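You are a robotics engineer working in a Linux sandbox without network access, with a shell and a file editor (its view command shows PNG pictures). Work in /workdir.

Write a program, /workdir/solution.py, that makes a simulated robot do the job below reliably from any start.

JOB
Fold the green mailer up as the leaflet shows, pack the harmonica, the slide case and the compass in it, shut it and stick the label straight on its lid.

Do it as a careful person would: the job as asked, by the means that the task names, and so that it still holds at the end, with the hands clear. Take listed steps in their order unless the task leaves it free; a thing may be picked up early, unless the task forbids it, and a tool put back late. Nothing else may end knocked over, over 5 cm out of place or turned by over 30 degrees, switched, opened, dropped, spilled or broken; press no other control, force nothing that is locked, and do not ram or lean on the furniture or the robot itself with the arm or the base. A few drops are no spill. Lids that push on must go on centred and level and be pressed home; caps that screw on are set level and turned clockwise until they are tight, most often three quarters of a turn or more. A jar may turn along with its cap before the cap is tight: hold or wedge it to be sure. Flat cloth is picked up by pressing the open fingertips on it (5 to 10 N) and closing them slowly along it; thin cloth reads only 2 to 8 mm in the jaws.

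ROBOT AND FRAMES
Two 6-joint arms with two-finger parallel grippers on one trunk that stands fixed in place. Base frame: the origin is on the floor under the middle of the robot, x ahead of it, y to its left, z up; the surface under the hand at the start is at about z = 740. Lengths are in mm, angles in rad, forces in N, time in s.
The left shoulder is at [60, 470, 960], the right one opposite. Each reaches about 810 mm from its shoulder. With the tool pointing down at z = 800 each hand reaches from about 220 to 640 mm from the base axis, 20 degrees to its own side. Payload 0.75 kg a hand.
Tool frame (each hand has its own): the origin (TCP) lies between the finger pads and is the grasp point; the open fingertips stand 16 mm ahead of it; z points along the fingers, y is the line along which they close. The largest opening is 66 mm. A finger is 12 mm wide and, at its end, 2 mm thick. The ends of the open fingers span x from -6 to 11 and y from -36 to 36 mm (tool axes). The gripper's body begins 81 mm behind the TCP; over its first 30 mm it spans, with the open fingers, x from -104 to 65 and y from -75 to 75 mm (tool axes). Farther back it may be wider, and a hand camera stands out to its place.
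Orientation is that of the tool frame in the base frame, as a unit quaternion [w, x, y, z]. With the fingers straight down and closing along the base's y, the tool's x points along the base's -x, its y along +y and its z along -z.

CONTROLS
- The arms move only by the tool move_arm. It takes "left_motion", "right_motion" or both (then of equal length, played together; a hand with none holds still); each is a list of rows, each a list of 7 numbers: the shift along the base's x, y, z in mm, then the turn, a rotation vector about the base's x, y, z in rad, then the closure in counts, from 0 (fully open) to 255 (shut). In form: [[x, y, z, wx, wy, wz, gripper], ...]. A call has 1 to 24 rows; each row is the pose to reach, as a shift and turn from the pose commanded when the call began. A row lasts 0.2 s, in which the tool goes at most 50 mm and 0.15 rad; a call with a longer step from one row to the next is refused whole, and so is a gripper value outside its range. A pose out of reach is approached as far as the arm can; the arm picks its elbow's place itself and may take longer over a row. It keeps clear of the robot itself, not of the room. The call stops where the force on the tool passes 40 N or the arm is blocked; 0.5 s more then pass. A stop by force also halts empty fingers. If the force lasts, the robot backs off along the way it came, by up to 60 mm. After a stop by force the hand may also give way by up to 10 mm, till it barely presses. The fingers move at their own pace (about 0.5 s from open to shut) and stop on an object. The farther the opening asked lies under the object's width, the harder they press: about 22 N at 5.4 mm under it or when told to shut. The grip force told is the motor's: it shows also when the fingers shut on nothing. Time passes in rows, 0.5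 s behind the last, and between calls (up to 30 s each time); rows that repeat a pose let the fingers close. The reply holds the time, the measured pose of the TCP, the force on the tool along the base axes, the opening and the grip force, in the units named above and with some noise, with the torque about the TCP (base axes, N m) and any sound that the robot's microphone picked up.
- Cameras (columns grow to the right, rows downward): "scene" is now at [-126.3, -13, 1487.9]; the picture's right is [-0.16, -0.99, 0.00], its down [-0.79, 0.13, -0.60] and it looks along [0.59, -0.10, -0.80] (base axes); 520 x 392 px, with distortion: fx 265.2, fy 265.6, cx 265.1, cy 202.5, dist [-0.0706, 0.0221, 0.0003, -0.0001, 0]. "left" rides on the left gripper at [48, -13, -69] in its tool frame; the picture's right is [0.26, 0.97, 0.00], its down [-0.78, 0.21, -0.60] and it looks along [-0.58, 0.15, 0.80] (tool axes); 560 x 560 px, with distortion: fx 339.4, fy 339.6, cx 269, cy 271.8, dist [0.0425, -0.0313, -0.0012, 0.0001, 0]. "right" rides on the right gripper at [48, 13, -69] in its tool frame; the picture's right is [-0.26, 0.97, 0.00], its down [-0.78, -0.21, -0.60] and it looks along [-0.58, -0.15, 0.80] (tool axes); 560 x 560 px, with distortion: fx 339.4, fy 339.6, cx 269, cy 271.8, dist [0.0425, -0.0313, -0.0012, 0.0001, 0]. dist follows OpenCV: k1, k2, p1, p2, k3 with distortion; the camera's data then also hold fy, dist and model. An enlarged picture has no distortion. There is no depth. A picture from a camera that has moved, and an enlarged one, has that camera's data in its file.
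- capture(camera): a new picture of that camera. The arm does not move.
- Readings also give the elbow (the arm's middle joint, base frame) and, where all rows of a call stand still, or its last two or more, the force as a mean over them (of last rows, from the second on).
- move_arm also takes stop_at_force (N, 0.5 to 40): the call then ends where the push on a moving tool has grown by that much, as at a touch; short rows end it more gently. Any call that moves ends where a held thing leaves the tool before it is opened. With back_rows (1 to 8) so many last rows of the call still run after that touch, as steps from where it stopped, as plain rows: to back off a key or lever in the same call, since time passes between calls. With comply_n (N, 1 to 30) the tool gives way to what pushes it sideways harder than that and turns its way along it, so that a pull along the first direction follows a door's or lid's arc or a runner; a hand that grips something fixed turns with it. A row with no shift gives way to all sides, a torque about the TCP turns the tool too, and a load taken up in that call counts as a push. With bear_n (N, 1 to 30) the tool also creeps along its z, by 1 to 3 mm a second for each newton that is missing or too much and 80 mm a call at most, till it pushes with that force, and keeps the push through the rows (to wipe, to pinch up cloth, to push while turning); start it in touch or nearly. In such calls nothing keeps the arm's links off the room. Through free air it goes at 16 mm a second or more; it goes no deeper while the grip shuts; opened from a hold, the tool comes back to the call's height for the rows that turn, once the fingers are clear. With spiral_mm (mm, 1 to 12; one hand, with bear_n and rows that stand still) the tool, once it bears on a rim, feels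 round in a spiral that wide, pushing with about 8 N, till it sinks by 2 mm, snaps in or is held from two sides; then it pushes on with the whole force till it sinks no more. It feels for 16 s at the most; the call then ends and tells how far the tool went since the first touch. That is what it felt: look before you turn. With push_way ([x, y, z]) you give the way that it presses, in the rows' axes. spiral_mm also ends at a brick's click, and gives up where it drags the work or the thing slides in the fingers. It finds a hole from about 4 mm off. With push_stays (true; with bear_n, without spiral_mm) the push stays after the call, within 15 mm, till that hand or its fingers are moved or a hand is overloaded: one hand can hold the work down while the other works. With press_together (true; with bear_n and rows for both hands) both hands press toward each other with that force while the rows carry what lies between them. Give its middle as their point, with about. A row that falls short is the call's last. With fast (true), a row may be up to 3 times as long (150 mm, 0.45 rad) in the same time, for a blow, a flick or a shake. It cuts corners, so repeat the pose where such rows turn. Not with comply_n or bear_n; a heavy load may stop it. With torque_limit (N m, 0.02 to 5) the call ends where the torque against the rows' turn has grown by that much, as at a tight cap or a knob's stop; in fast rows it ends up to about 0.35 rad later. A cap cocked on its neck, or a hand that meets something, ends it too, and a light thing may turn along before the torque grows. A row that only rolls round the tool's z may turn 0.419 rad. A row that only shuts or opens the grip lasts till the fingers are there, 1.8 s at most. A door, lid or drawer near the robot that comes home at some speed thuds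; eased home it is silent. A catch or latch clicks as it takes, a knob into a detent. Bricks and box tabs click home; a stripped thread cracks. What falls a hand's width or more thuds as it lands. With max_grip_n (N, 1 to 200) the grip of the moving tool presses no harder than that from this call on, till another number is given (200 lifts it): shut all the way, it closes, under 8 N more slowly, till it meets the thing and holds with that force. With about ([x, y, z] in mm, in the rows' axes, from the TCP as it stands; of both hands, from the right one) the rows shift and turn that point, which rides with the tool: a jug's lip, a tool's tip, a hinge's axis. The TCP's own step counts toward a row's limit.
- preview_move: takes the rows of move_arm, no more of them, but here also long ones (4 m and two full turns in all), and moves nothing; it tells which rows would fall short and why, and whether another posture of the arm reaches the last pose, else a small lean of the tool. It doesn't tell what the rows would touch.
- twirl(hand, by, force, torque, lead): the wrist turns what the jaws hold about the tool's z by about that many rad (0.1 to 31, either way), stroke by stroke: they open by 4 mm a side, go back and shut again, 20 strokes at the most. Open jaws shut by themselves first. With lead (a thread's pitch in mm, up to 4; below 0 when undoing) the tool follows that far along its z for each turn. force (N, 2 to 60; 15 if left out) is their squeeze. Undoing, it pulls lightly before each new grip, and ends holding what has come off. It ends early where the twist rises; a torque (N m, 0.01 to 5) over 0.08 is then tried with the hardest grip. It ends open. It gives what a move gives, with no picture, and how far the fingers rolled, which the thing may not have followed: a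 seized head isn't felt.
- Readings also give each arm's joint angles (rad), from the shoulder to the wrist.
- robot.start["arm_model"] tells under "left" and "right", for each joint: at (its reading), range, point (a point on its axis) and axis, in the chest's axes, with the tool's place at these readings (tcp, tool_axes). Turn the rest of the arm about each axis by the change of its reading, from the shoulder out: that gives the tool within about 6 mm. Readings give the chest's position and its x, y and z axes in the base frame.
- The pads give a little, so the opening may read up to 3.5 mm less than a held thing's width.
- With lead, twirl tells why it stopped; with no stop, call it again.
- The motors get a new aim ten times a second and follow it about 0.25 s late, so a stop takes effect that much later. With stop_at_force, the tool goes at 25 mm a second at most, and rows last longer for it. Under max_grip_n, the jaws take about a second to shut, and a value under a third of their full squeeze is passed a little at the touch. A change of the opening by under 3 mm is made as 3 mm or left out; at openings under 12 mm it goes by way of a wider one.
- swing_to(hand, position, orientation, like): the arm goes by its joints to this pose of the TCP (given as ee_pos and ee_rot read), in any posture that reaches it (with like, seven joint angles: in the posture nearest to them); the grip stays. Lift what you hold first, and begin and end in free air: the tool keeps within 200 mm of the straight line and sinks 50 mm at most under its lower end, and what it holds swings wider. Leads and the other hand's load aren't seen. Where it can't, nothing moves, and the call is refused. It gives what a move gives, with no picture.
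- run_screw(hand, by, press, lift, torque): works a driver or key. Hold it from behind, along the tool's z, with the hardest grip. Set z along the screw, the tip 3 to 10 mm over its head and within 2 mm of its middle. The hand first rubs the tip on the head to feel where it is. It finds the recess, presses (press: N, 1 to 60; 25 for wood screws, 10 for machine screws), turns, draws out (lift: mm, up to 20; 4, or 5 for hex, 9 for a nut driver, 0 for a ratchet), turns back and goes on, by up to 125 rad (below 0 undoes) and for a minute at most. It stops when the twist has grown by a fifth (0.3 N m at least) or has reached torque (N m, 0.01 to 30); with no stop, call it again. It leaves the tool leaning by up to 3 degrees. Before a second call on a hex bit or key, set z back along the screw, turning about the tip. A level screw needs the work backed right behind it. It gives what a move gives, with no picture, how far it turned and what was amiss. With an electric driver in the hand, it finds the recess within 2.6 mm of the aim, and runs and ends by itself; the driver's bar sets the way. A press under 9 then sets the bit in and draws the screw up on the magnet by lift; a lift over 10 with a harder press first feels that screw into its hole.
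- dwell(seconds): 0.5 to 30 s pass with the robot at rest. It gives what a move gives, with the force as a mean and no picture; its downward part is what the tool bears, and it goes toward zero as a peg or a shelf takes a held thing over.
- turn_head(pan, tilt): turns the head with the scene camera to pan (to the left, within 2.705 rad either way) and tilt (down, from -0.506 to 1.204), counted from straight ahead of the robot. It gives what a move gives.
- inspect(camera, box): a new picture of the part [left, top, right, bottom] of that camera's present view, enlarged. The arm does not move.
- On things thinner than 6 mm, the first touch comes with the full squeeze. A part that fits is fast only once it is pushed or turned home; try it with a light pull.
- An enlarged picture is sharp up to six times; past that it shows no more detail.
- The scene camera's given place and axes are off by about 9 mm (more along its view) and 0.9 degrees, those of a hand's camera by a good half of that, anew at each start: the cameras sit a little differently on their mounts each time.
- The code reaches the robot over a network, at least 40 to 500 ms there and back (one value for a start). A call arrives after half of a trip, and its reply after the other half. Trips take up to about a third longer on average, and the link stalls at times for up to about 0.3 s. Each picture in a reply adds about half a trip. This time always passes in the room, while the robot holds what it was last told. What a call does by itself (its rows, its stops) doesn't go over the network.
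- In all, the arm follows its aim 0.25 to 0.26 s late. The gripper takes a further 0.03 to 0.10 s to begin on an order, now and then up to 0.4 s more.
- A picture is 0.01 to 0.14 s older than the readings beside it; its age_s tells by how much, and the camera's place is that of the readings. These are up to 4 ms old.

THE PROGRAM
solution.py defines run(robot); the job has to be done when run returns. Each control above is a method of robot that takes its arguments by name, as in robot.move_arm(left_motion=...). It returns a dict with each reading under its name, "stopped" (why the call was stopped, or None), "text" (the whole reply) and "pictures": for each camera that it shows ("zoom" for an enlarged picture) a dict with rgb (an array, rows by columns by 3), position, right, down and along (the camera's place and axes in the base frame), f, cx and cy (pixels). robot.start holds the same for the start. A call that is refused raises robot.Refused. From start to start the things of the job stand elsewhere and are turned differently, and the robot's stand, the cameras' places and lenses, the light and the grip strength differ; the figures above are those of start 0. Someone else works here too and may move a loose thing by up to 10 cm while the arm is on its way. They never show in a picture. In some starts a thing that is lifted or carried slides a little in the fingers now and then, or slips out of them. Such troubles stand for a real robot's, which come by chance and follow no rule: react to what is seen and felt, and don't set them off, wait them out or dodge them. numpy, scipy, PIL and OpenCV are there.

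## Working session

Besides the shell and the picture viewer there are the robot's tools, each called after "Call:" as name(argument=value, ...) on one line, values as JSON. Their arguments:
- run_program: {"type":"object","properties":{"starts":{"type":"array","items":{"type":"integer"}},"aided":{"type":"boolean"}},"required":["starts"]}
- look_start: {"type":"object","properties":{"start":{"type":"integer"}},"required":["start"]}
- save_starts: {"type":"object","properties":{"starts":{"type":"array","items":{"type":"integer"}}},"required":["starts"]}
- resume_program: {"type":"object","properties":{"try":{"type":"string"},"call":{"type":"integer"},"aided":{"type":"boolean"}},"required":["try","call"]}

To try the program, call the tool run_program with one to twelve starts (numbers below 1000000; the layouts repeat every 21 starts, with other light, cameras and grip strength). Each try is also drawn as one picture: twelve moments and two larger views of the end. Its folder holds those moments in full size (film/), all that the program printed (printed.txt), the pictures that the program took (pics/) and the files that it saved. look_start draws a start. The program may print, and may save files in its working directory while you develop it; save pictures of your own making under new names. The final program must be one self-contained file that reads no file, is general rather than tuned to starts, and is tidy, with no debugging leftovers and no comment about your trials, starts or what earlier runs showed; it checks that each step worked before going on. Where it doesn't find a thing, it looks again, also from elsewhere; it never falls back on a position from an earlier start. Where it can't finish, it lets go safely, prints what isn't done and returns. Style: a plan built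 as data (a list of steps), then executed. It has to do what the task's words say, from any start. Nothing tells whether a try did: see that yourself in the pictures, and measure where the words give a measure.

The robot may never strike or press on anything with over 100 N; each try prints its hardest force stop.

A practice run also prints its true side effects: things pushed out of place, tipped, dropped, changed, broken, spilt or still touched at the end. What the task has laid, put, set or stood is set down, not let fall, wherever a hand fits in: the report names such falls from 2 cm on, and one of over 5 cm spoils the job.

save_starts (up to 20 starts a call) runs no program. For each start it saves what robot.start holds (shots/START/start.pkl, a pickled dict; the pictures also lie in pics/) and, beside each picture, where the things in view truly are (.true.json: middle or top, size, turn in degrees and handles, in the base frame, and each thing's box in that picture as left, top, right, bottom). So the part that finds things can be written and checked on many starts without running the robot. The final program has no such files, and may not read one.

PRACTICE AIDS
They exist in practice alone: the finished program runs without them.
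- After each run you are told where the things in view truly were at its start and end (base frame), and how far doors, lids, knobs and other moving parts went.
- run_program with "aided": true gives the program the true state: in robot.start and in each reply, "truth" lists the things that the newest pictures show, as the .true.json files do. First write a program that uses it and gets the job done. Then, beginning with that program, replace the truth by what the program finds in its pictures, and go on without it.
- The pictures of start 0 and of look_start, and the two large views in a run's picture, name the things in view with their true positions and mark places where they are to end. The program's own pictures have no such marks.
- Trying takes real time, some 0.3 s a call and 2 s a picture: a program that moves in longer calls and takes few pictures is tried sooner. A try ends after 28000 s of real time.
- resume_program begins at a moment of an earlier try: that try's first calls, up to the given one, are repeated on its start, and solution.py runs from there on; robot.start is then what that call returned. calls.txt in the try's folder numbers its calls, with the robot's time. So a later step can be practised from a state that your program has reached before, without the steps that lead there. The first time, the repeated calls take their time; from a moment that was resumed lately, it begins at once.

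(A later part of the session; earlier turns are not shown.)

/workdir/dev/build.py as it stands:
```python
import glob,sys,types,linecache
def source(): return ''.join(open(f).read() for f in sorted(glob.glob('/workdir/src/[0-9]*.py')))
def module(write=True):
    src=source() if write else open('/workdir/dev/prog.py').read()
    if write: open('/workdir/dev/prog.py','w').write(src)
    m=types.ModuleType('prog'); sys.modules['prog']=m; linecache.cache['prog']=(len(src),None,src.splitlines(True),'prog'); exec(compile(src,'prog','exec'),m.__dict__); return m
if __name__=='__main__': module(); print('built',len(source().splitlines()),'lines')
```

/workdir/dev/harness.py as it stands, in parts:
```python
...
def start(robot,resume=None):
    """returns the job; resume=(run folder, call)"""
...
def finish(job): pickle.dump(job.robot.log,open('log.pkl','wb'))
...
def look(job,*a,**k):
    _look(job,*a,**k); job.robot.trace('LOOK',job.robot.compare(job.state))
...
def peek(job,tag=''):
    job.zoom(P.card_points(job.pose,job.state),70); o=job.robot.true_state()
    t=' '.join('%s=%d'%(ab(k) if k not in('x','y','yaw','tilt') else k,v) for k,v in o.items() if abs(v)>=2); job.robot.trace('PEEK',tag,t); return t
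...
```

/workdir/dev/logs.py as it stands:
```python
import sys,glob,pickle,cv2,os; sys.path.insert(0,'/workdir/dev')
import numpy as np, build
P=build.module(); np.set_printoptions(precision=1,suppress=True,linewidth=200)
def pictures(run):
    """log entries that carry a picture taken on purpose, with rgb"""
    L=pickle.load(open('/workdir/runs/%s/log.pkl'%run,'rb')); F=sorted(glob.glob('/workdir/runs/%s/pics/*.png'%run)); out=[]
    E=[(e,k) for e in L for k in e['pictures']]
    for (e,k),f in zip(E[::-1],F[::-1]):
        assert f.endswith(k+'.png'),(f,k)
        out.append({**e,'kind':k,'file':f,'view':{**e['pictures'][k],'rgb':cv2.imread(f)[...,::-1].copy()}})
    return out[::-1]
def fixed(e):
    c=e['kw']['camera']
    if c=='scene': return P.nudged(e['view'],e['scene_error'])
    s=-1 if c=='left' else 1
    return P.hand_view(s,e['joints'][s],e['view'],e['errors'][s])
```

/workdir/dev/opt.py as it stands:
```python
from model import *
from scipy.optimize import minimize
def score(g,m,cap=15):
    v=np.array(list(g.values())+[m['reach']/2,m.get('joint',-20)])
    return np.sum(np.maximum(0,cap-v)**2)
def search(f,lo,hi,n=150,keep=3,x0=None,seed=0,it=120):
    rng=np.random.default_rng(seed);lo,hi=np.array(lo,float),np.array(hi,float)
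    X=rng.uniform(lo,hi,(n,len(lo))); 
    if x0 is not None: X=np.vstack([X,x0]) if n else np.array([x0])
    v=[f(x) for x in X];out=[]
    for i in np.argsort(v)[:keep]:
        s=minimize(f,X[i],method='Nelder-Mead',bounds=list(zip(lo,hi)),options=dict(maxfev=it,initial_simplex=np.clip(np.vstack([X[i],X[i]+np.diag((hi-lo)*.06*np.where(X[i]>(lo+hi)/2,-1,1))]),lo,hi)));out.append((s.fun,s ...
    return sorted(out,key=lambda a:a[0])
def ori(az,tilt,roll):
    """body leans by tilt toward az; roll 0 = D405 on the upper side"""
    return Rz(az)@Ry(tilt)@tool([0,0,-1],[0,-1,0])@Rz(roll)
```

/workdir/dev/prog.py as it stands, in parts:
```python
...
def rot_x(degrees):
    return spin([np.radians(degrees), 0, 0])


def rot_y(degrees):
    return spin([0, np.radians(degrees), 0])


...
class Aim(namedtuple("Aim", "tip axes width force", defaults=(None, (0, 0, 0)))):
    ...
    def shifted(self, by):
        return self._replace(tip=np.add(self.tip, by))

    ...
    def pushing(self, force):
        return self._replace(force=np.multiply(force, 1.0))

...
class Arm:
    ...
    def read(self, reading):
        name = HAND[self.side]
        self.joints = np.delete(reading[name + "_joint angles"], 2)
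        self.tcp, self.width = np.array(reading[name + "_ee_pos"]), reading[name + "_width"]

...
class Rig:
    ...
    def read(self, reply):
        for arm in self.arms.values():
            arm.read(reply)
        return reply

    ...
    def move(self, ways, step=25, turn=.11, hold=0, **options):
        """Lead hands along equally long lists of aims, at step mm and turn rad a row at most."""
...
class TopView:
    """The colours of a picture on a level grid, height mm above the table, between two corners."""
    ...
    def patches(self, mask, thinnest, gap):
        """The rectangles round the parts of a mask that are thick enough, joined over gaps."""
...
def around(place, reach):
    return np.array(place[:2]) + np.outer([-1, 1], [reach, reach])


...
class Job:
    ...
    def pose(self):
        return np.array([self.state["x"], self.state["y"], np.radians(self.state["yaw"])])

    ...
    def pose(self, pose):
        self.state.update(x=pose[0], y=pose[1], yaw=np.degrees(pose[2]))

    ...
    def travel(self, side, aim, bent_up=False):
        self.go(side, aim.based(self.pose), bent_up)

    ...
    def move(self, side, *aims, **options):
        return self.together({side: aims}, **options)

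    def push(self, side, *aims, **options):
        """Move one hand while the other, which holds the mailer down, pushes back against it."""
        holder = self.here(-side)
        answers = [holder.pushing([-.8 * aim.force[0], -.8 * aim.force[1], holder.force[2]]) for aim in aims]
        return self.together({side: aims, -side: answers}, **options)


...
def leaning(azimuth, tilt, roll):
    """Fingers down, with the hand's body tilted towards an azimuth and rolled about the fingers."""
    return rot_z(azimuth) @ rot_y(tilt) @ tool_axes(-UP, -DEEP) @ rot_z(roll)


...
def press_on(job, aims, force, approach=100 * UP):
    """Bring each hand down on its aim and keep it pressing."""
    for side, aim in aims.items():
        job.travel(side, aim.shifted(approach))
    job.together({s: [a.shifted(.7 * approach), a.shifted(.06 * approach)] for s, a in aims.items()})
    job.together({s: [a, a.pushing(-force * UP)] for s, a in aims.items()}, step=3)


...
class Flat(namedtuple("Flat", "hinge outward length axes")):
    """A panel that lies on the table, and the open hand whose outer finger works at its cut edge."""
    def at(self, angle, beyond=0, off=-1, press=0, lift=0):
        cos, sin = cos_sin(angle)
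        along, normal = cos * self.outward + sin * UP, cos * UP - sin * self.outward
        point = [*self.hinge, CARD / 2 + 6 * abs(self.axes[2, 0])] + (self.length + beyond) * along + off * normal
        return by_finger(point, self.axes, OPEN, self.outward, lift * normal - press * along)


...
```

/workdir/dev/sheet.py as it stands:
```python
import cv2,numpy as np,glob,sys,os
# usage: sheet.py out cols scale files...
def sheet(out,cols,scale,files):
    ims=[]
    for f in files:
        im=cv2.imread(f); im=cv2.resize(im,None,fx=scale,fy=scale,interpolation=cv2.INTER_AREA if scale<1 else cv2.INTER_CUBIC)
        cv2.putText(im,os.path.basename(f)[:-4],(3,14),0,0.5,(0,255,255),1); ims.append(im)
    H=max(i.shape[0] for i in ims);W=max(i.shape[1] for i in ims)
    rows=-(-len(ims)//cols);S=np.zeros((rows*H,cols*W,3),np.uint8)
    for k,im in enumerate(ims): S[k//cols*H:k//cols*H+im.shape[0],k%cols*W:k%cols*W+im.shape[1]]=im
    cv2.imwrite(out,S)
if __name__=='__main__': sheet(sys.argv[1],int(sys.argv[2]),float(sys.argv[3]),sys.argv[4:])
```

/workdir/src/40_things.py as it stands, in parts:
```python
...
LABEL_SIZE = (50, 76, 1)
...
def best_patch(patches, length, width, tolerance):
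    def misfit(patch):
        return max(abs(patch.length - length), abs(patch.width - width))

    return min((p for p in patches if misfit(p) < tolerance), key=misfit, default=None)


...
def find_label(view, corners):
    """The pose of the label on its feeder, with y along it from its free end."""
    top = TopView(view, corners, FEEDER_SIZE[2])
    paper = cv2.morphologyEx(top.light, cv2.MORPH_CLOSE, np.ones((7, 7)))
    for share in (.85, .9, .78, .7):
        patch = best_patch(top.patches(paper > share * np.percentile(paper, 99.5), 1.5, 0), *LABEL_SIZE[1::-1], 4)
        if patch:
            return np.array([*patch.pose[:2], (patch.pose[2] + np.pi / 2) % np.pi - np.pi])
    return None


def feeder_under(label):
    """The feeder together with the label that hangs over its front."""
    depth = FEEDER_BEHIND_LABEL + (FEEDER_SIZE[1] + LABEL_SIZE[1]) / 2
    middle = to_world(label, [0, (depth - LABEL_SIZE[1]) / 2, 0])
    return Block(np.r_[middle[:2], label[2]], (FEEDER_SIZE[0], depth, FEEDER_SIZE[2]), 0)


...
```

```bash
cd /workdir && tail -42 runs/072_start11/trace.txt | cut -c1-230; echo; tail -28 runs/072_start3/trace.txt | cut -c1-230; grep -n "def pry" -A22 dev/steps.py | tail -30
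```

```text
56 LOOK 362,-6,-90.5 d[ 6.2 -2.5 -0.5] 
57 inspect survey:1093>zoom:943 
58 inspect survey:1093>zoom:943 
59 capture survey:1097>locate_things:1001>overview:934 
60 inspect survey:1097>locate_things:1005>locate_label:993>scan_table:978>zoom_on:972>zoom:943 
61 inspect survey:1097>locate_things:1007>locate_item:985>scan_table:978>zoom_on:972>zoom:943 
62 inspect survey:1097>locate_things:1007>locate_item:985>scan_table:978>zoom_on:972>zoom:943 
63 inspect survey:1097>locate_things:1007>locate_item:985>scan_table:978>zoom_on:972>zoom:943 
64 inspect look:960>zoom:943 
64 LOOK 353,-5,-90.4 d[-2.6 -0.8 -0.4] 
64 END 0 find the things and calibrate True 353,-5,-90.4 d[-2.6 -0.8 -0.4]
64 SNAP 1 square the blank
65 inspect square_blank:1269>make_room:1210>look:960>zoom:943 
65 LOOK 353,-5,-90.4 d[-0.  -0.1 -0.3] 
70 90 square_blank:1269>make_room:1219>slide_mailer:1193>press_on:1130  |l [-76  68  10] e[-1.  -2.2  0.8] f[-2 -3  1] w0/19 |r [75 69 10] e[ 0.4 -0.9  0.7] f[-2  0  2] w0/19 
71 92 square_blank:1269>make_room:1219>slide_mailer:1193>press_on:1131  |l [-76  68   3] e[-0.9 -1.5 -0.6] f[ 2  2 14] w0/19 |r [76 68  3] e[ 0.9 -2.5 -1. ] f[-5  6 17] w0/19 
72 95 square_blank:1269>make_room:1219>slide_mailer:1199  |l [-83  91   3] e[-2.1 -0.  -0.6] f[ -3 -11  16] w0/18 |r [72 90  3] e[ 2.7 -2.1 -1. ] f[  7 -11  17] w0/19 
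73 97 square_blank:1269>make_room:1219>slide_mailer:1201>lift_off:1136  |l [-73  71  94] e[1.8 0.5 0.4] f[-1  0 -4] w0/19 |r [75 71 93] e[-0.1  0.5 -1. ] f[ 0  0 -4] w0/19 
78 inspect square_blank:1269>make_room:1210>look:960>zoom:943 
78 LOOK 377,1,-90.5 d[ 0.2  0.4 -0.4] 
78 END 1 square the blank True 377,1,-90.5 d[ 0.2  0.4 -0.4]
78 SNAP 2 raise the front wall
79 inspect raise_front:1273>make_room:1210>look:960>zoom:943 
79 LOOK 377,1,-90.5 d[ 0.2  0.4 -0.4] 
82 110 raise_front:1274>press_on:1130  |l [-2 18 13] e[ 0.7 -1.   0.2] f[-6 -6  3] w0/18 
83 113 raise_front:1274>press_on:1131  |l [-2 19  6] e[ 1.  -0.3 -0.9] f[ 7  5 21] w0/18 
84 inspect raise_front:1275>look:960>zoom:943 
84 LOOK 377,1,-90.5 d[ 0.2  0.4 -0.4] lr=0/0+-1 
88 120 raise_front:1277>pry:1244  |r [ 33 -92  11] e[ 2.2 -1.9  0.8] f[-2  1  2] w66/0 
89 122 raise_front:1277>pry:1245  |r [ 34 -93   4] e[ 3.4 -2.5 -0.3] f[ 7 -2 16] w66/1 
90 124 raise_front:1277>pry:1246  |l [-3 17  5] e[-0.  -1.6 -1.2] f[ 4 20 22] w0/19 |r [ 33 -81   4] e[ 2.5  1.  -0.3] f[  9 -22   8] w66/0 
91 128 raise_front:1277>pry:1247  |l [-4 16  6] e[-0.6 -3.2 -0.9] f[-2 -3  9] w0/19 |r [ 40 -41  49] e[ 9.5  8.3 -9.2] f[ 5 -4  1] w66/0 
92 134 raise_front:1277>pry:1248>wait:371  |l [-4 16  6] e[-0.7 -3.2 -0.8] f[-2 -1  7] w0/19 |r [ 39 -40  49] e[ 8.8  9.4 -8.8] f[ 5 -3  0] w66/0 
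93 136 raise_front:1277>pry:1249  |l [-4 16  6] e[-0.6 -3.  -1. ] f[3 2 8] w0/18 |r [ 30 -89  35] e[-0.2  0.8 -1. ] f[-7  4 -3] w66/0 
94 inspect raise_front:1278>look:960>zoom:943 
94 LOOK 377,1,-89.2 d[-0.4 -0.2 -0.1] lr=0/0+-1 
95 140 let_go:1399  |l [ 1 23 15] e[3.  4.4 8.5] f[-2 -2 -2] w12/0 
96 142 let_go:1400  |l [-36  45 101] e[ 2.5  2.8 -0.7] f[ 0 -1 -4] w12/0 
97 144 let_go:1399  |r [ 29 -91  36] e[ 0.3 -0.3 -0.4] f[-4  3 -3] w66/0 
98 146 let_go:1400  |r [ 40 -96 144] e[-0.9  0.9 -1.4] f[ 1  0 -3] w66/0 
103 END 2 raise the front wall False 377,1,-89.2 d[-0.4 -0.2 -0.1] lr=0/0+-1
103 SNAP end

78 109 square_blank:1269>make_room:1219>slide_mailer:1193>press_on:1130  |l [-76  70   8] e[-0.6 -0.2 -1.1] f[-2 -1  2] w0/18 |r [76 68  8] e[ 0.8 -1.7 -0.9] f[ 1 -4  3] w0/16 
79 111 square_blank:1269>make_room:1219>slide_mailer:1193>press_on:1131  |l [-75  69   3] e[ 0.1 -0.7 -0.3] f[ 7  4 17] w0/18 |r [75 69  2] e[-0.1 -1.  -1.9] f[-4  8 16] w0/16 
80 114 square_blank:1269>make_room:1219>slide_mailer:1199  |l [-56 100   4] e[-0.4 -3.8 -0. ] f[-10 -11  18] w0/19 |r [96 66  2] e[ 6.4 -0.1 -2. ] f[-6 10  6] w0/16 
81 117 square_blank:1269>make_room:1219>slide_mailer:1201>lift_off:1136  |l [-74  69  95] e[ 0.7 -1.3  1.1] f[ 0 -1 -4] w0/18 |r [75 70 91] e[ 0.4  0.1 -2.2] f[ 2 -1 -4] w0/16 
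86 inspect square_blank:1269>make_room:1210>look:960>zoom:943 
86 LOOK 367,-37,-86.3 d[0.5 0.5 0.3] 
86 END 1 square the blank True 367,-37,-86.3 d[0.5 0.5 0.3]
86 SNAP 2 raise the front wall
87 inspect raise_front:1273>make_room:1210>look:960>zoom:943 
87 LOOK 367,-37,-86.3 d[0.5 0.4 0.3] 
91 132 raise_front:1274>press_on:1130  |l [-4 19 11] e[-1.3 -0.5 -2. ] f[-8 -6  3] w0/18 
92 134 raise_front:1274>press_on:1131  |l [-4 19  6] e[-0.9 -0.5 -0.5] f[ 9  8 24] w0/18 
93 inspect raise_front:1275>look:960>zoom:943 
93 LOOK 367,-37,-86.4 d[0.7 0.2 0.3] lr=0/0+-1 
97 142 raise_front:1277>pry:1244  |r [ 30 -92  11] e[-0.1 -1.1  0.9] f[-2  2  3] w66/0 
98 144 raise_front:1277>pry:1245  |r [ 31 -92   3] e[ 0.6 -1.5 -0.8] f[ 0  1 12] w66/0 
99 146 raise_front:1277>pry:1246  |l [-5 17  6] e[-1.9 -1.8 -0.6] f[ 2 17 22] w0/18 |r [ 32 -82   3] e[ 1.9  0.7 -0.9] f[  6 -21   7] w66/0 
100 150 raise_front:1277>pry:1247  |l [-5 14  6] e[-1.4 -4.8 -0.7] f[-1  0  8] w0/19 |r [ 38 -44  51] e[ 7.7  5.7 -6.8] f[ 7 -5  2] w66/0 
101 156 raise_front:1277>pry:1248>wait:371  |l [-4 14  6] e[-1.2 -4.7 -0.7] f[ 2  5 10] w0/18 |r [ 37 -43  52] e[ 6.9  6.9 -6.1] f[ 3 -4  1] w66/0 
102 158 raise_front:1277>pry:1249  |l [-5 16  6] e[-1.7 -2.5 -0.5] f[ 2 -1  8] w0/18 |r [ 32 -90  34] e[ 1.2 -0.6 -2.3] f[-6  5 -3] w66/0 
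103 inspect raise_front:1278>look:960>zoom:943 
103 LOOK 365,-37,-86.3 d[-0.4  0.5  0.3] lr=0/0+-1 
104 162 let_go:1399  |l [-2 23 12] e[1.3 2.4 5.7] f[-3 -3 -2] w12/0 
105 164 let_go:1400  |l [-40  44 101] e[-0.9  0.5 -1.2] f[ 0  0 -3] w12/0 
106 166 let_go:1399  |r [ 32 -89  35] e[ 1.3 -1.6 -1.7] f[-4  3 -3] w66/0 
107 168 let_go:1400  |r [ 43 -93 143] e[-0.   0.9 -2. ] f[ 1  0 -4] w66/0 
113 END 2 raise the front wall False 365,-37,-86.3 d[-0.4  0.5  0.3] lr=0/0+-1
113 SNAP end
283:def pry(g,h,hinge,out,r,top,R,push=12,need=1,high=70,dwell=4):
284-    o=np.array([*out,0.]); c=np.r_[hinge,1.4]; f=R[:,1]*np.sign(R[:,1]@o)*33; side=6*abs(R[2,0])
285-    def P(th,dr=0,fr=0,ft=0,dn=-1,dz=0):
286-        t=np.radians(th); e=o*np.cos(t)+Z*np.sin(t); n=Z*np.cos(t)-o*np.sin(t)
287-        return (c+(r+dr)*e+Z*(dz+side)+dn*n-f,R,66,-fr*e+ft*n)
288-    fly(g,h,*P(0,8,dz=high)[:2]); mv(g,h,P(0,8,dz=high*.7),P(0,8,dz=6),v=25)
289-    mv(g,h,P(0,8),P(0,8,0,-5),v=2.5); say(g,'table',h)
290-    mv2(g,h,P(0,6,2,-4),P(0,0,push,-4),v=2.5); say(g,'edge',h)
291-    mv2(g,h,*[P(t,0,np.interp(t,(0,40),(push,push*.75)),need) for t in np.linspace(0,top,int(top/8)+1)],v=5); say(g,'lift',h); peek(g)
292-    wait(g,dwell)
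293-    mv2(g,h,P(top*.7,0,4),P(top*.5,4),P(top*.4,14),v=10); peek(g,'pried')
294-def sweep3(g,s):
295-    h=hands(s)[0]
296-    def O(ro,ph,d=64.3,dn=-1,fr=0,ft=0,lam=10,w=66,dz=0):
297-        a,t=np.radians([ro,ro+ph]); e=np.array([np.cos(t),0,np.sin(t)]); n=np.array([-np.sin(t),0,np.cos(t)])
298-        p=np.array([98.2+58*np.cos(a),0,1.4+58*np.sin(a)+dz])+d*e+dn*n
299-        return V(s,p[0],p[2],lam,w,-fr*e+ft*n,y=0,outer=True,fw=np.interp(ro,(15,60),(0,12)))
300-    pry(g,h,(s*159.6,0),(s,0),61,70,O(0,0)[1])
301-    mv(g,h,O(0,20,76,dz=-10),O(0,24,65,dz=-9),v=8)
302-    mv2(g,h,O(2,30,62,fr=3,ft=1,dz=-8),O(8,36,61,fr=3,ft=2,dz=-7),O(15,40,60,-2,2,2,dz=-5),v=5); peek(g,'15/40')
303-    mv2(g,h,O(22,45,59,-2,2,2,dz=-3),O(30,52,58,-2,1,2,12,55),O(39,58,57,-2,0,2,14,45),v=6); peek(g,'39/58')
304-    mv2(g,h,O(48,64,56,-2,0,2,16,35),O(62,72,55,-2,0,2,20,25),O(76,76,55,-2,0,2,25,20),v=7); peek(g,'76/76'); say(g,'',h); wait(g,8)
305-    if ang(g,'rl'[s<0]+'o')<30: raise RuntimeError('not lifted')
```

View /workdir/runs/072_start11/film.png

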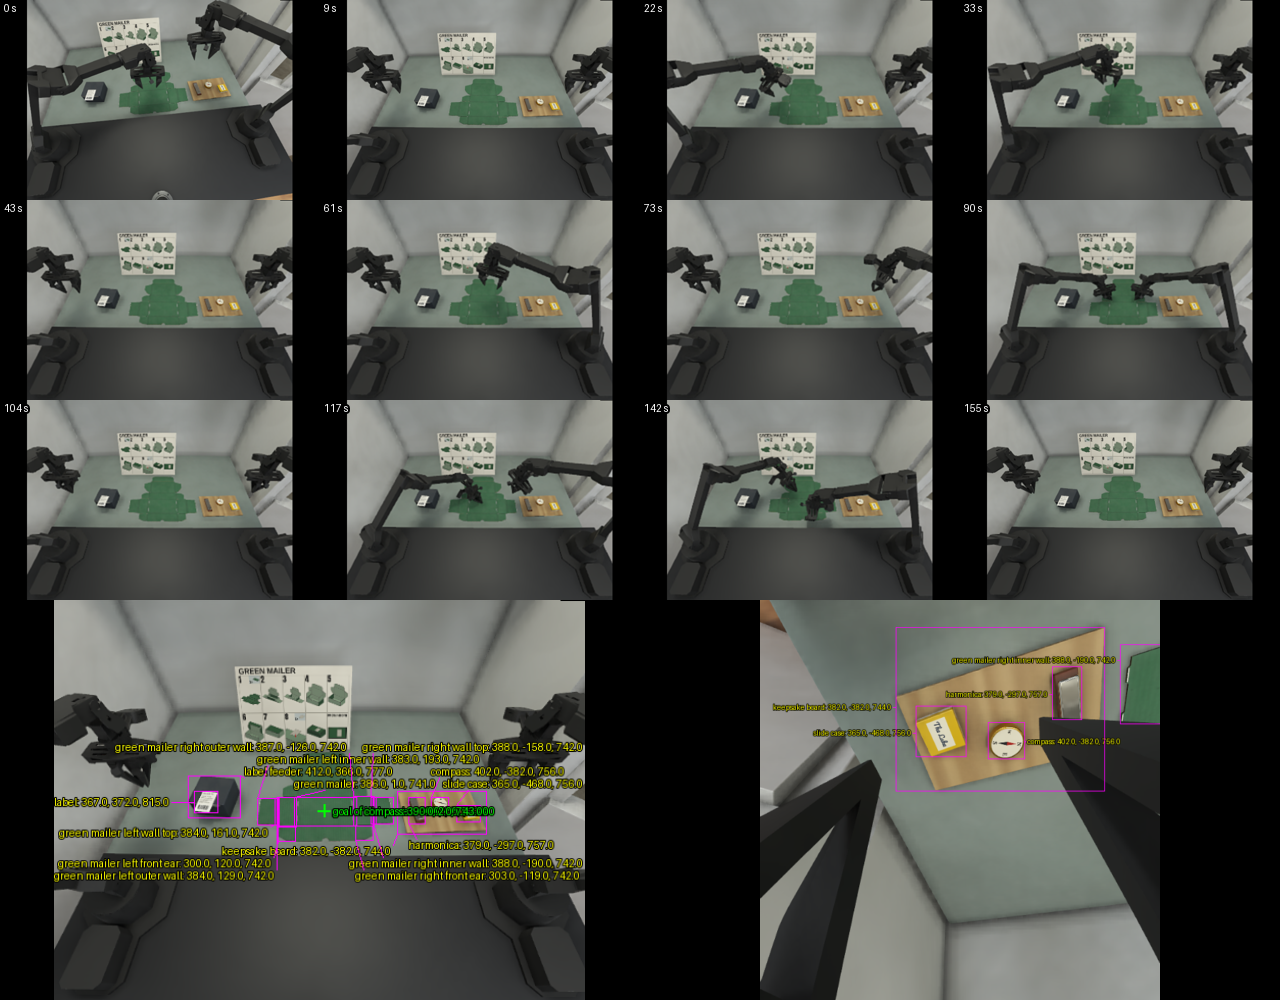

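```bash
cd /workdir && sed -n 1,135p dev/steps.py | cut -c1-220
```

```text
from core import *
from model import frames,on
from opt import ori
Z=np.array([0,0,1.])
def cnt(w): return None if w is None else int(round(255*(1-min(w,66)/66)))
def wp(g,p,R,w=None,F=(0,0,0)): return (W(g,*p),BR(g)@R,cnt(w),BR(g)@np.array(F,float))
def mv(g,h,*way,**kw): return g.go({h:[wp(g,*w) for w in way]},**kw)
def fly(g,h,p,R,flip=False): return g.swing(h,W(g,*p),BR(g)@R,flip)
def here(g,h): return B(g,g.goal[h][0]),BR(g).T@g.goal[h][1]
def shift(g,h,d,w=None,**kw):
    p,R=here(g,h); return mv(g,h,(p+d,R,w),**kw)
def wait(g,t): g.note(g.robot.dwell(seconds=t),'dwell')
def say(g,tag,*hs):
    print(g.n,tag,g.angles(),*['| %s w%.0f/%.0f e%s f%s'%(h[0],g.r[h+'_width'],g.r[h+'_grasp_force'],BR(g).T@g.err(h),(BR(g).T@g.r[h+'_ft_force']).round().astype(int)) for h in hs])
def park(g,h):
    s=-SIDE[h]; fly(g,h,(s*260,-20,200),ori(90-90*s,25,0))
def hold(g,h,xy,R,force=20,high=90):
    p=np.r_[xy,2.8+6*abs(R[2,0])+2*abs(R[2,1])]
    fly(g,h,p+Z*high,R); mv(g,h,(p+Z*high*.7,R,0),(p+Z*6,R),v=25)
    mv(g,h,(p,R),(p,R,0,-Z*force),v=3)
def unhold(g,h,high=90):
    p,R=here(g,h); mv(g,h,(p,R),(p+Z*high,R),v=25)
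def brace(g,h,F): p,R=here(g,h); mv(g,h,(p,R,0,F))
def see(g,h):
    c=g.cap(h); f=fitcam(c,g.box,rads=(12,6,3,3))
    if f is not None: print('cam err deg',np.degrees(f['d'][:3]),'mm',f['d'][3:],'at tip',BR(g).T@(rv(f['d'][:3])@(g.tip(h)[0]-c['position'])+c['position']+f['d'][3:]-g.tip(h)[0]))
def spat(out,lean,flip=1):
    """open gripper leaning outward, lower finger as a spatula, D405 to the back"""
    out=np.array([*out,0.]); t=np.radians(lean); return tool(-out*np.sin(t)-Z*np.cos(t),out*np.sign(out[0])*flip)
def low(R): return -R[:,1]*np.sign(R[2,1])
def edgelift(g,h,hinge,out,r,top,R,push=6,need=1,high=70):
    o=np.array([*out,0.]); c=np.r_[hinge,1.4]; f=R[:,1]*np.sign(R[:,1]@o)*33; side=6*abs(R[2,0])
    def P(th,dr=0,fr=0,ft=0,dn=-1,dz=0):
        t=np.radians(th); e=o*np.cos(t)+Z*np.sin(t); n=Z*np.cos(t)-o*np.sin(t)
        return (c+(r+dr)*e+Z*(dz+side)+dn*n-f,R,66,-fr*e+ft*n)
    fly(g,h,*P(0,8,dz=high)[:2]); mv(g,h,P(0,8,dz=high*.7),P(0,5,dz=5),v=25); g.settle([h])
    mv(g,h,P(0,3,0,-3),P(0,0,push+1,-3),v=2.5); say(g,'edge',h)
    mv(g,h,*[P(t,0,push,need) for t in np.linspace(0,top,int(top/8)+1)],v=4); say(g,'lift',h)
    return P
def front(g):
    h='right'; R=Ry(10)@Rx(5)@ori(0,0,180)
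    hold(g,'left',(-3,19),ori(148,38,150),18); brace(g,'left',(0,-5,-18)); sync(g)
    P=edgelift(g,h,(30,-56.5),(0,-1),58.8,40,R,push=11,need=3)
    brace(g,'left',(0,-2,-18))
    mv(g,h,P(48,-1,4,4,-3),*[P(t,-8,0,4,-3) for t in np.linspace(60,138,9)],v=8); say(g,'top',h); wait(g,18); say(g,'held',h)
    mv(g,h,*[P(t,-6,dn=-3) for t in np.linspace(130,70,5)],v=10); shift(g,h,Z*50); say(g,'rel',h)
    unhold(g,'left')
def corner(th,al,be,w,grip=None,x=86,r=43,F=(0,0,0),dz=0,lag=0):
    Rw,t=frames({'B':th})['B']; a,b=np.radians([al,be])
    R=Rx(-lag)@Rw@tool(-np.array([np.cos(b)*np.cos(a),np.cos(b)*np.sin(a),np.sin(b)]),[0,0,1])
    return Rw@[x,56.5+r,1.4 if w<4 else 0]+t+R@[0,w/2,0]+Z*dz,R,w if grip is None else grip,Rw@F
def back(g):
    h='right'; P=corner
    park(g,h); hold(g,'left',(0,20),ori(258,28,170),18); sync(g)
    E=edgelift(g,h,(95,82),(1,0),53,62,spat((1,0),10,-1)); wait(g,6)
    mv(g,h,E(62),E(62,12),E(60,40,dz=50),v=12); say(g,'ear',h)
    fly(g,h,*P(0,0,30,66,x=190,r=35,dz=110)[:2],flip=True); sync(g)
    mv(g,h,P(0,0,30,66,x=160,r=35,dz=30),P(0,0,30,66,x=145,r=38,dz=5),v=20); g.settle([h])
    mv(g,h,P(0,0,30,66,x=110,r=40,dz=3),P(4,0,30,66,x=98,F=(-3,0,1)),v=6); say(g,'under',h)
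    mv(g,h,P(20,0,28,60,x=96,F=(-2,0,5)),P(65,10,16,45,x=96,F=(-2,0,5)),v=6,w=.06); say(g,'65',h); wait(g,5)
    mv(g,h,P(22,0,22,45,x=100),v=8,w=.08)
    back2(g)
def back2(g):
    h='right'; P=corner; X=82
    mv(g,h,P(22,0,22,45,x=X,r=41),v=8,w=.08); say(g,'in',h)
    mv(g,h,P(45,6,20,40,x=X,F=(0,0,2)),P(60,15,14,35,x=X,F=(0,0,2)),P(75,26,6,28,x=X,F=(0,0,3)),P(85,34,0,22,x=X,F=(0,0,3)),v=6,w=.06); say(g,'85',h); g.look(W(g,60,50,40),150)
    def Q(th,D): return (*P(th,34,-6*(th-85)/60,0,0,x=X,lag=max(0,th-125)*.5)[:3],-Z*D)
    mv(g,h,Q(85,0),hold=4,max_grip_n=22); say(g,'pinch',h)
    mv(g,h,Q(85,8))
    unhold(g,'left',70); say(g,'unhold',h); park(g,'left')
    mv(g,h,*[Q(t,np.interp(t,(120,146),(8,13))) for t in np.linspace(85,146,8)],v=6,w=.06); say(g,'top',h); g.look(W(g,0,0,60),220)
    wait(g,20); say(g,'held',h)
    mv(g,h,*[Q(t,5) for t in np.linspace(140,88,5)],Q(87,0),v=6,w=.06); say(g,'ret',h)
    mv(g,h,(*Q(87,0)[:2],30),hold=1); p,R=here(g,h); mv(g,h,(p-R[:,2]*90,R)); say(g,'off',h)
def peek(g,tag=''):
    g.look(W(g,0,10,50),200); print(g.n,tag,g.angles())
def drag(g,pose,pts=((-125,-10),(125,-10)),force=8):
    Rs=dict(left=ori(180,25,-90),right=ori(0,25,90)); P={h:np.r_[xy,4] for h,xy in zip(HANDS,pts)}
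    for h in HANDS: fly(g,h,P[h]+Z*90,Rs[h])
    g.go({h:[wp(g,P[h]+Z*60,Rs[h],0),wp(g,P[h]+Z*6,Rs[h])] for h in HANDS},v=25)
    g.go({h:[wp(g,P[h],Rs[h]),wp(g,P[h],Rs[h],0,-Z*force)] for h in HANDS},v=3)
    a=g.box.copy(); way={h:[] for h in HANDS}; d=np.array(pose)-a; push=BR(g).T@np.r_[unit(d[:2]),0]*force*.35
    for t in np.linspace(0,1,6):
        g.box=a+d*t
        for h in HANDS: way[h].append(wp(g,P[h],Rs[h],0,-Z*force+push))
    g.go(way,v=8)
    g.go({h:[wp(g,P[h],Rs[h]),wp(g,P[h]+Z*90,Rs[h])] for h in HANDS},v=25); sync(g); say(g,'drag')
M=np.diag([-1.,1,1]); MT=np.diag([1.,-1,1])
def side(s,p,R,w=None,F=(0,0,0)):
    return (np.array(p,float),R,w,np.array(F,float)) if s>0 else (M@p,M@R@MT,w,M@F)
def hands(s): return ('right','left') if s>0 else ('left','right')
def holdin(g,s,force=14):
    p,R,*_=side(s,(-24,9,0),ori(240,20,148)); hold(g,hands(s)[1],p[:2],R,force,110)
def ear(g,s,sy,top=137):
    h=hands(s)[0]; k='rbe' if sy>0 else 'rfe'
    def P(a,e=36,dn=-4,d=(0,0,0)):
        az=(-14 if sy>0 else 3)+sy*(30 if sy>0 else 17)*(135-a)/145
        return side(s,on({'B':82,'F':83,k:a},k,95+e,sy*(56.5+28),dn)+d,ori(az,55 if sy>0 else 45,0),0)
    fly(g,h,*P(-10,45,-14,(45,0,80))[:2]); mv(g,h,P(-10,45,-14,(35,0,45)),P(-10,42,-14),v=25)
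    mv(g,h,*[P(a) for a in np.linspace(0,top,10)],v=9); peek(g,'ear top'); say(g,'',h); wait(g,16)
    mv(g,h,*[P(a) for a in np.linspace(top,80,4)],P(70,36,-14),P(70,36,-14,(45,0,60)),v=14); peek(g,'ear done')
def ears(g,s):
    park(g,hands(s)[0]); holdin(g,s); sync(g); ear(g,s,1); ear(g,s,-1); unhold(g,hands(s)[1],110)
def raise_side(g,s):
    h=hands(s)[0]
    R=side(s,Z,spat((1,0),10,-1))[1]
    E=edgelift(g,h,(s*160,0),(s,0),60.5,80,R,push=5); peek(g); wait(g,8)
    mv(g,h,E(80),E(78,12),E(70,30,dz=30),v=12); peek(g,'inner')
    def P(x,z,lam,w=66,F=(0,0,0),y=-8):
        R=spat((1,0),lam,-1); return side(s,np.array([x,y,z])-low(R)*w/2,R,w,F)
    def arc(th,lam,r=62,F=2):
        t=np.radians(th); return P(98.2+r*np.cos(t)+2*np.sin(t),1.4+r*np.sin(t)-2*np.cos(t),lam,F=(-F*np.sin(t),0,F*np.cos(t)))
    mv(g,h,P(235,60,40),P(215,12,50),v=20); g.settle([h]); mv(g,h,P(172,8,50),arc(10,50,68),v=8); peek(g,'under')
    mv(g,h,arc(25,50,62),arc(40,48,56),arc(55,44,52),arc(70,38,48),arc(82,35,45),arc(92,35,45,3),v=7); peek(g,'up'); say(g,'',h); wait(g,10)
    mv(g,h,arc(70,38,45),arc(45,48,45,0),P(175,20,52),P(215,34,60),v=12); peek(g,'out')
def roll(g,s):
    h=hands(s)[0]
    def P(x,z,lam,w=66,F=(0,0,0),y=-12,grip=None):
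        R=spat((1,0),lam,-1); u=R@[0,1,0]*np.sign(R[0,1]); return side(s,np.array([x,y,z])-u*w/2,R,w if grip is None else grip,F)
    I=(-3,0,0)
    mv(g,h,P(200,32,60),P(140,32,60),P(100,32,60,66,I),v=10); peek(g,'60'); say(g,'',h)
    mv(g,h,P(100,32,48,63,I),P(100,32,35,58,I),v=5,w=.06); peek(g,'35')
    mv(g,h,P(100,32,25,52,I),P(100,32,15,45,I),P(100,32,7,39,I),P(100,31,0,33,I),v=4,w=.05); peek(g,'0'); say(g,'',h)
    mv(g,h,P(100,30,0,22,I),v=2); peek(g,'w22'); say(g,'',h)
    mv(g,h,P(100,30,0,10,I,grip=0),v=2,hold=3,max_grip_n=22); peek(g,'shut'); say(g,'',h)
def ang(g,k):
    n={'F':'front wall','B':'back wall','lfe':'left front ear','rfe':'right front ear','lbe':'left back ear','rbe':'right back ear','ro':'right outer wall','rt':'right wall top','ri':'right inner wall','lo':'left outer w
    return g.T[n]['now']
def upright(g,s,sy,e0=79,a0=79):
    h=hands(s)[0]; k='rbe' if sy>0 else 'rfe'; wl='B' if sy>0 else 'F'
    def P(a,w,up=0,F=0):
        A={wl:a,k:e0}; R=Rz(sy*(e0-90))@ori(-90,8,180)
        return side(s,on(A,k,95+33,sy*(56.5+38))+Z*up,R,w,(0,0,-F))
    fly(g,h,*P(a0,0,80)[:2]); mv(g,h,P(a0,36,50),P(a0,36),v=20)
    mv(g,h,P(a0,0),hold=3,max_grip_n=15); mv(g,h,P(92,0,0,8),v=3); say(g,'up',h); peek(g)
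```

```bash
cd /workdir && cat runs/072_start6/trace.txt | cut -c1-150 | head -20; ls runs/072_start6/pics; python3 dev/sheet.py pics/a.png 3 0.8 $(ls runs/072_start6/pics/*.png | sed -n '4,9p')
```

```text
2 SNAP 0 find the things and calibrate
6 turn_head survey:1067 
7 capture survey:1068>search:952>overview:934 
8 inspect survey:1069>look:960>zoom:943 
8 LOOK 306,72,-79.7 d[24.7  3.   0.3] 
9 capture survey:1070>locate_things:1001>overview:934 
10 inspect survey:1070>locate_things:1005>locate_label:993>scan_table:978>zoom_on:972>zoom:943 
11 inspect survey:1070>locate_things:1005>locate_label:993>scan_table:978>zoom_on:972>zoom:943 
12 inspect survey:1070>locate_things:1005>locate_label:993>scan_table:978>zoom_on:972>zoom:943 
13 inspect survey:1070>locate_things:1005>locate_label:993>scan_table:978>zoom_on:972>zoom:943 
14 inspect survey:1070>locate_things:1005>locate_label:993>scan_table:978>zoom_on:972>zoom:943 
15 inspect survey:1070>locate_things:1005>locate_label:993>scan_table:978>zoom_on:972>zoom:943 
16 inspect survey:1070>locate_things:1005>locate_label:993>scan_table:978>zoom_on:972>zoom:943 
17 inspect survey:1070>locate_things:1005>locate_label:993>scan_table:978>zoom_on:972>zoom:943 
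18 inspect survey:1070>locate_things:1005>locate_label:993>scan_table:978>zoom_on:972>zoom:943 
19 inspect survey:1070>locate_things:1005>locate_label:993>scan_table:978>zoom_on:972>zoom:943 
20 inspect survey:1070>locate_things:1005>locate_label:993>scan_table:978>zoom_on:972>zoom:943 
21 inspect survey:1070>locate_things:1005>locate_label:993>scan_table:978>zoom_on:972>zoom:943 
22 inspect survey:1070>locate_things:1005>locate_label:993>scan_table:978>zoom_on:972>zoom:943 
22 END 0 find the things and calibrate False 306,72,-79.7 d[24.7  3.   0.3]
000_left.json
000_left.png
000_right.json
000_right.png
000_scene.json
000_scene.png
008_scene.json
008_scene.png
009_zoom.json
009_zoom.png
010_scene.json
010_scene.png
011_zoom.json
011_zoom.png
012_zoom.json
012_zoom.png
013_zoom.json
013_zoom.png
014_zoom.json
014_zoom.png
015_zoom.json
015_zoom.png
016_zoom.json
016_zoom.png
017_zoom.json
017_zoom.png
018_zoom.json
018_zoom.png
019_zoom.json
019_zoom.png
020_zoom.json
020_zoom.png
021_zoom.json
021_zoom.png
022_zoom.json
022_zoom.png
023_zoom.json
023_zoom.png
```

View /workdir/pics/a.png

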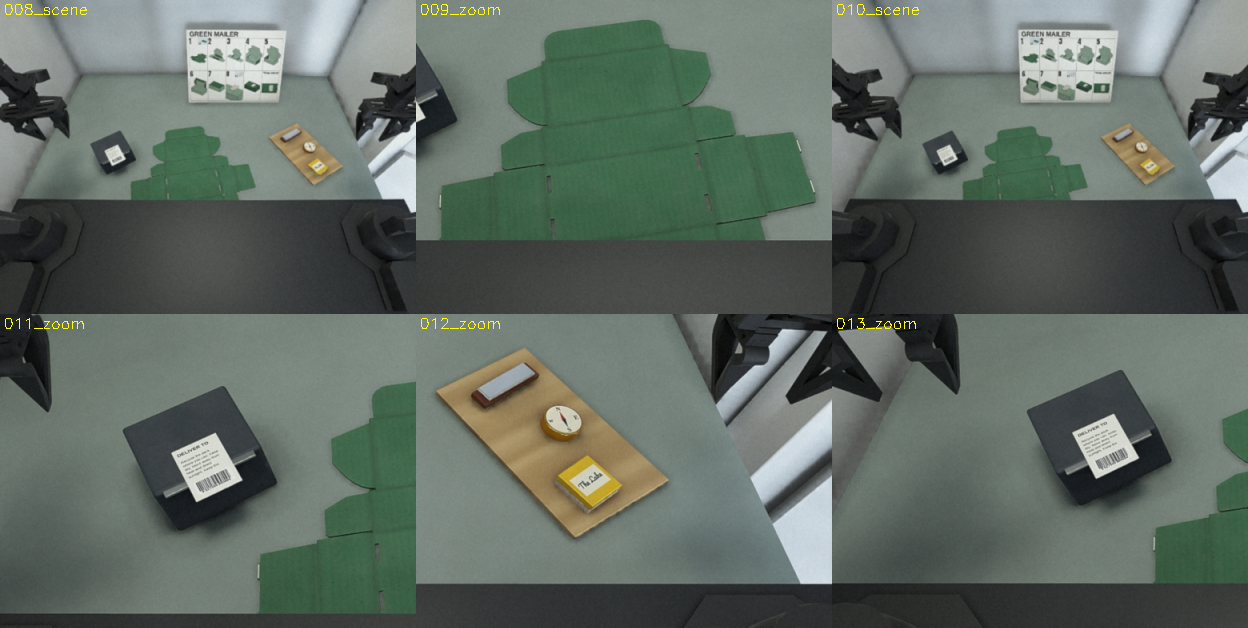

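```bash
cd /workdir && cat > dev/t5.py <<'EOF'
from logs import *
E=pictures('072_start6')
for e in E:
    if '011_' in e['file'] or '013_' in e['file']:
        v=fixed(e); corners=P.around((400,330),190)
        top=P.TopView(v,corners,75)
        paper = cv2.morphologyEx(top.light, cv2.MORPH_CLOSE, np.ones((7, 7)))
        print(np.percentile(paper,[50,90,98,99.5]))
        for share in (.85,.9,.78,.7,.6):
            print(share,[(p.pose.round(1),round(p.length,1),round(p.width,1)) for p in top.patches(paper > share * np.percentile(paper, 99.5), 1.5, 0) if p.length>20])
        cv2.imwrite('/workdir/pics/a.png',np.hstack([top.light,paper]))
EOF
python3 dev/t5.py
```

```text
[115.6 130.8 201.6 214.9]
0.85 [(array([384.7, 360.2,   0.6]), 81.5, 52.3)]
0.9 [(array([384.7, 360.2,   0.6]), 81.0, 51.7)]
0.78 [(array([384.7, 360.2,   0.6]), 82.1, 53.0)]
0.7 [(array([384.7, 360.2,   0.6]), 82.8, 53.8)]
0.6 [(array([511.5, 237.2,   1.6]), 194.5, 156.0), (array([355.8, 205. ,   0.9]), 24.3, 12.6), (array([384.9, 360. ,   0.6]), 83.5, 58.8)]
[109.9 127.8 198.4 212.9]
0.85 [(array([384.6, 360.3,   0.6]), 81.5, 52.3)]
0.9 [(array([384.6, 360.3,   0.6]), 80.8, 51.7)]
0.78 [(array([384.6, 360.4,   0.6]), 82.1, 52.8)]
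0.7 [(array([384.7, 360.3,   0.6]), 82.8, 53.9)]
0.6 [(array([509.4, 266.2,   0.1]), 157.4, 120.6), (array([385.1, 359.8,   0.6]), 83.5, 58.2)][ WARN:0@0.630] global loadsave.cpp:1063 imwrite_ Unsupported depth image for selected encoder is fallbacked to CV_8U.
```

```bash
cd /workdir && python3 - <<'EOF'
import re
p='src/40_things.py'; s=open(p).read()
old=s[s.index("    for share in (.85, .9, .78, .7):"):s.index("def feeder_under")]
new='''    patches = [patch for share in (.9, .85, .78, .7)
               for patch in top.patches(paper > share * np.percentile(paper, 99.5), 1.5, 0)]
    patch = best_patch(patches, *LABEL_SIZE[1::-1], 9)
    return patch and np.array([*patch.pose[:2], (patch.pose[2] + np.pi / 2) % np.pi - np.pi])


'''
open(p,'w').write(s.replace(old,new))
EOF
python3 dev/build.py
cat > solution.py <<'EOF'
import sys; sys.path.insert(0,'/workdir/dev')
from harness import *
def run(robot):
    job=start(robot,('072_start11',78)); R=P.RIGHT
    P.press_on(job,{P.LEFT:P.FRONT_HOLD},20); job.look()
    for lean,sidet,press,lift in ((5,10,12,1),(12,0,12,3),(12,0,18,4)):
        flat=P.Flat((30,-56.5),-P.DEEP,58.8,P.rot_y(sidet)@P.rot_x(lean)@P.leaning(0,0,180))
        beside=flat.at(0,8)
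        if lean==5: job.travel(R,beside.shifted(70*P.UP))
        job.move(R,beside.shifted(40*P.UP),beside.shifted(6*P.UP))
        job.move(R,beside,beside.pushing(-5*P.UP),step=2.5)
        job.push(R,flat.at(0,6,press=2,lift=-4),flat.at(0,press=press,lift=-4),step=2.5)
        for a in (0,4,8,14,22):
            job.push(R,flat.at(a,press=press,lift=lift),step=5); t=peek(job,'%d %d %d a=%d'%(lean,sidet,press,a))
            if a>5 and 'F=' not in t: break
        job.push(R,flat.at(a,10))
        job.look()
    finish(job)
EOF
```

```text
built 1435 lines
```

Call:
resume_program(try="072_start11", call=78, aided=true)

```text
start 11: the program ran to its end; ended at 167 s after 51 calls; force stops 0; side effects: ml box is still touched; picture: runs/073_start11/film.png
truly, at the start (base frame, mm): green mailer middle [356.0, -4.0, 741.0], turned -90.0 degrees; harmonica middle [379.0, -297.0, 757.0], turned 5.0 degrees; green mailer inside top [360.0, -4.0, 743.0], turned -90.0 degrees; slide case middle [365.0, -468.0, 756.0], turned 6.0 degrees; compass middle [402.0, -382.0, 756.0], turned -18.0 degrees; label middle [367.0, 372.0, 815.0], turned -97.0 degrees; green mailer front wall middle [271.0, -4.0, 741.0], turned to 0.0 degrees (shut 90.0, open 0.0); green mailer left front ear middle [272.0, 116.0, 741.0], turned to -0.0 degrees (shut 90.0, open 0.0); green mailer left outer wall middle [357.0, 123.0, 741.0], turned to -0.0 degrees (shut 90.0, open 0.0); green mailer right front ear middle [271.0, -123.0, 741.0], turned to -0.0 degrees (shut 90.0, open 0.0); green mailer back wall middle [442.0, -5.0, 741.0], turned to -0.0 degrees (shut 90.0, open 0.0); green mailer right outer wall middle [355.0, -132.0, 741.0], turned to -0.0 degrees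 (shut 90.0, open 0.0); green mailer left wall top middle [357.0, 156.0, 741.0], turned to 0.0 degrees (shut 90.0, open 0.0); green mailer left back ear middle [441.0, 115.0, 741.0], turned to 0.0 degrees (shut 90.0, open 0.0); green mailer right wall top middle [355.0, -164.0, 741.0], turned to 0.0 degrees (shut 90.0, open 0.0); green mailer left inner wall middle [357.0, 187.0, 741.0], turned to 0.0 degrees (shut 90.0, open 0.0)
truly, at the end (base frame, mm): green mailer middle [392.0, 3.0, 741.0], turned -86.0 degrees; harmonica middle [379.0, -297.0, 757.0], turned 5.0 degrees; green mailer inside top [396.0, 4.0, 743.0], turned -86.0 degrees; slide case middle [365.0, -468.0, 756.0], turned 6.0 degrees; compass middle [402.0, -382.0, 756.0], turned -18.0 degrees; label middle [367.0, 372.0, 815.0], turned -97.0 degrees; green mailer front wall middle [307.0, -3.0, 744.0], turned to 5.7 degrees (shut 90.0, open 0.0); green mailer back wall middle [477.0, 10.0, 742.0], turned to 0.0 degrees (shut 90.0, open 0.0); green mailer right front ear middle [317.0, -122.0, 744.0], turned to 0.0 degrees (shut 90.0, open 0.0); green mailer left outer wall middle [382.0, 131.0, 742.0], turned to 0.0 degrees (shut 90.0, open 0.0); green mailer left back ear middle [466.0, 129.0, 742.0], turned to 0.1 degrees (shut 90.0, open 0.0); green mailer right outer wall middle [401.0, -124.0, 742.0], turned to 0.0 degrees (shut 90.0, open 0.0); green mailer left front ear middle [299.0, 116.0, 744.0], turned to 0.0 degrees (shut 90.0, open 0.0); green mailer left wall top middle [379.0, 163.0, 742.0], turned to 0.0 degrees (shut 90.0, open 0.0); green mailer right back ear middle [485.0, -110.0, 742.0], turned to 0.1 degrees (shut 90.0, open 0.0); green mailer lid middle [561.0, 16.0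, 742.0], turned to 0.0 degrees (shut 90.0, open 0.0)
truly, parts that move: green mailer front wall turns from 90 (shut) to 0 (open) degrees: 0 at the start, 0 to 20.9 on the way, 5.7 at the end; green mailer left front ear turns from 90 (shut) to 0 (open) degrees: -0 at the start, -0 to -0 on the way, 0 at the end; green mailer left outer wall turns from 90 (shut) to 0 (open) degrees: -0 at the start, -0 to 0.1 on the way, 0 at the end; green mailer right front ear turns from 90 (shut) to 0 (open) degrees: -0 at the start, -0 to -0 on the way, 0 at the end; green mailer back wall turns from 90 (shut) to 0 (open) degrees: -0 at the start, -0 to -0 on the way, 0 at the end; green mailer right outer wall turns from 90 (shut) to 0 (open) degrees: -0 at the start, -0 to 0.1 on the way, 0 at the end; green mailer left wall top turns from 90 (shut) to 0 (open) degrees: 0 at the start, 0 to 0 on the way, 0 at the end; green mailer left back ear turns from 90 (shut) to 0 (open) degrees: 0 at the start, 0 to 0.1 on the way, 0.1 at the end
```

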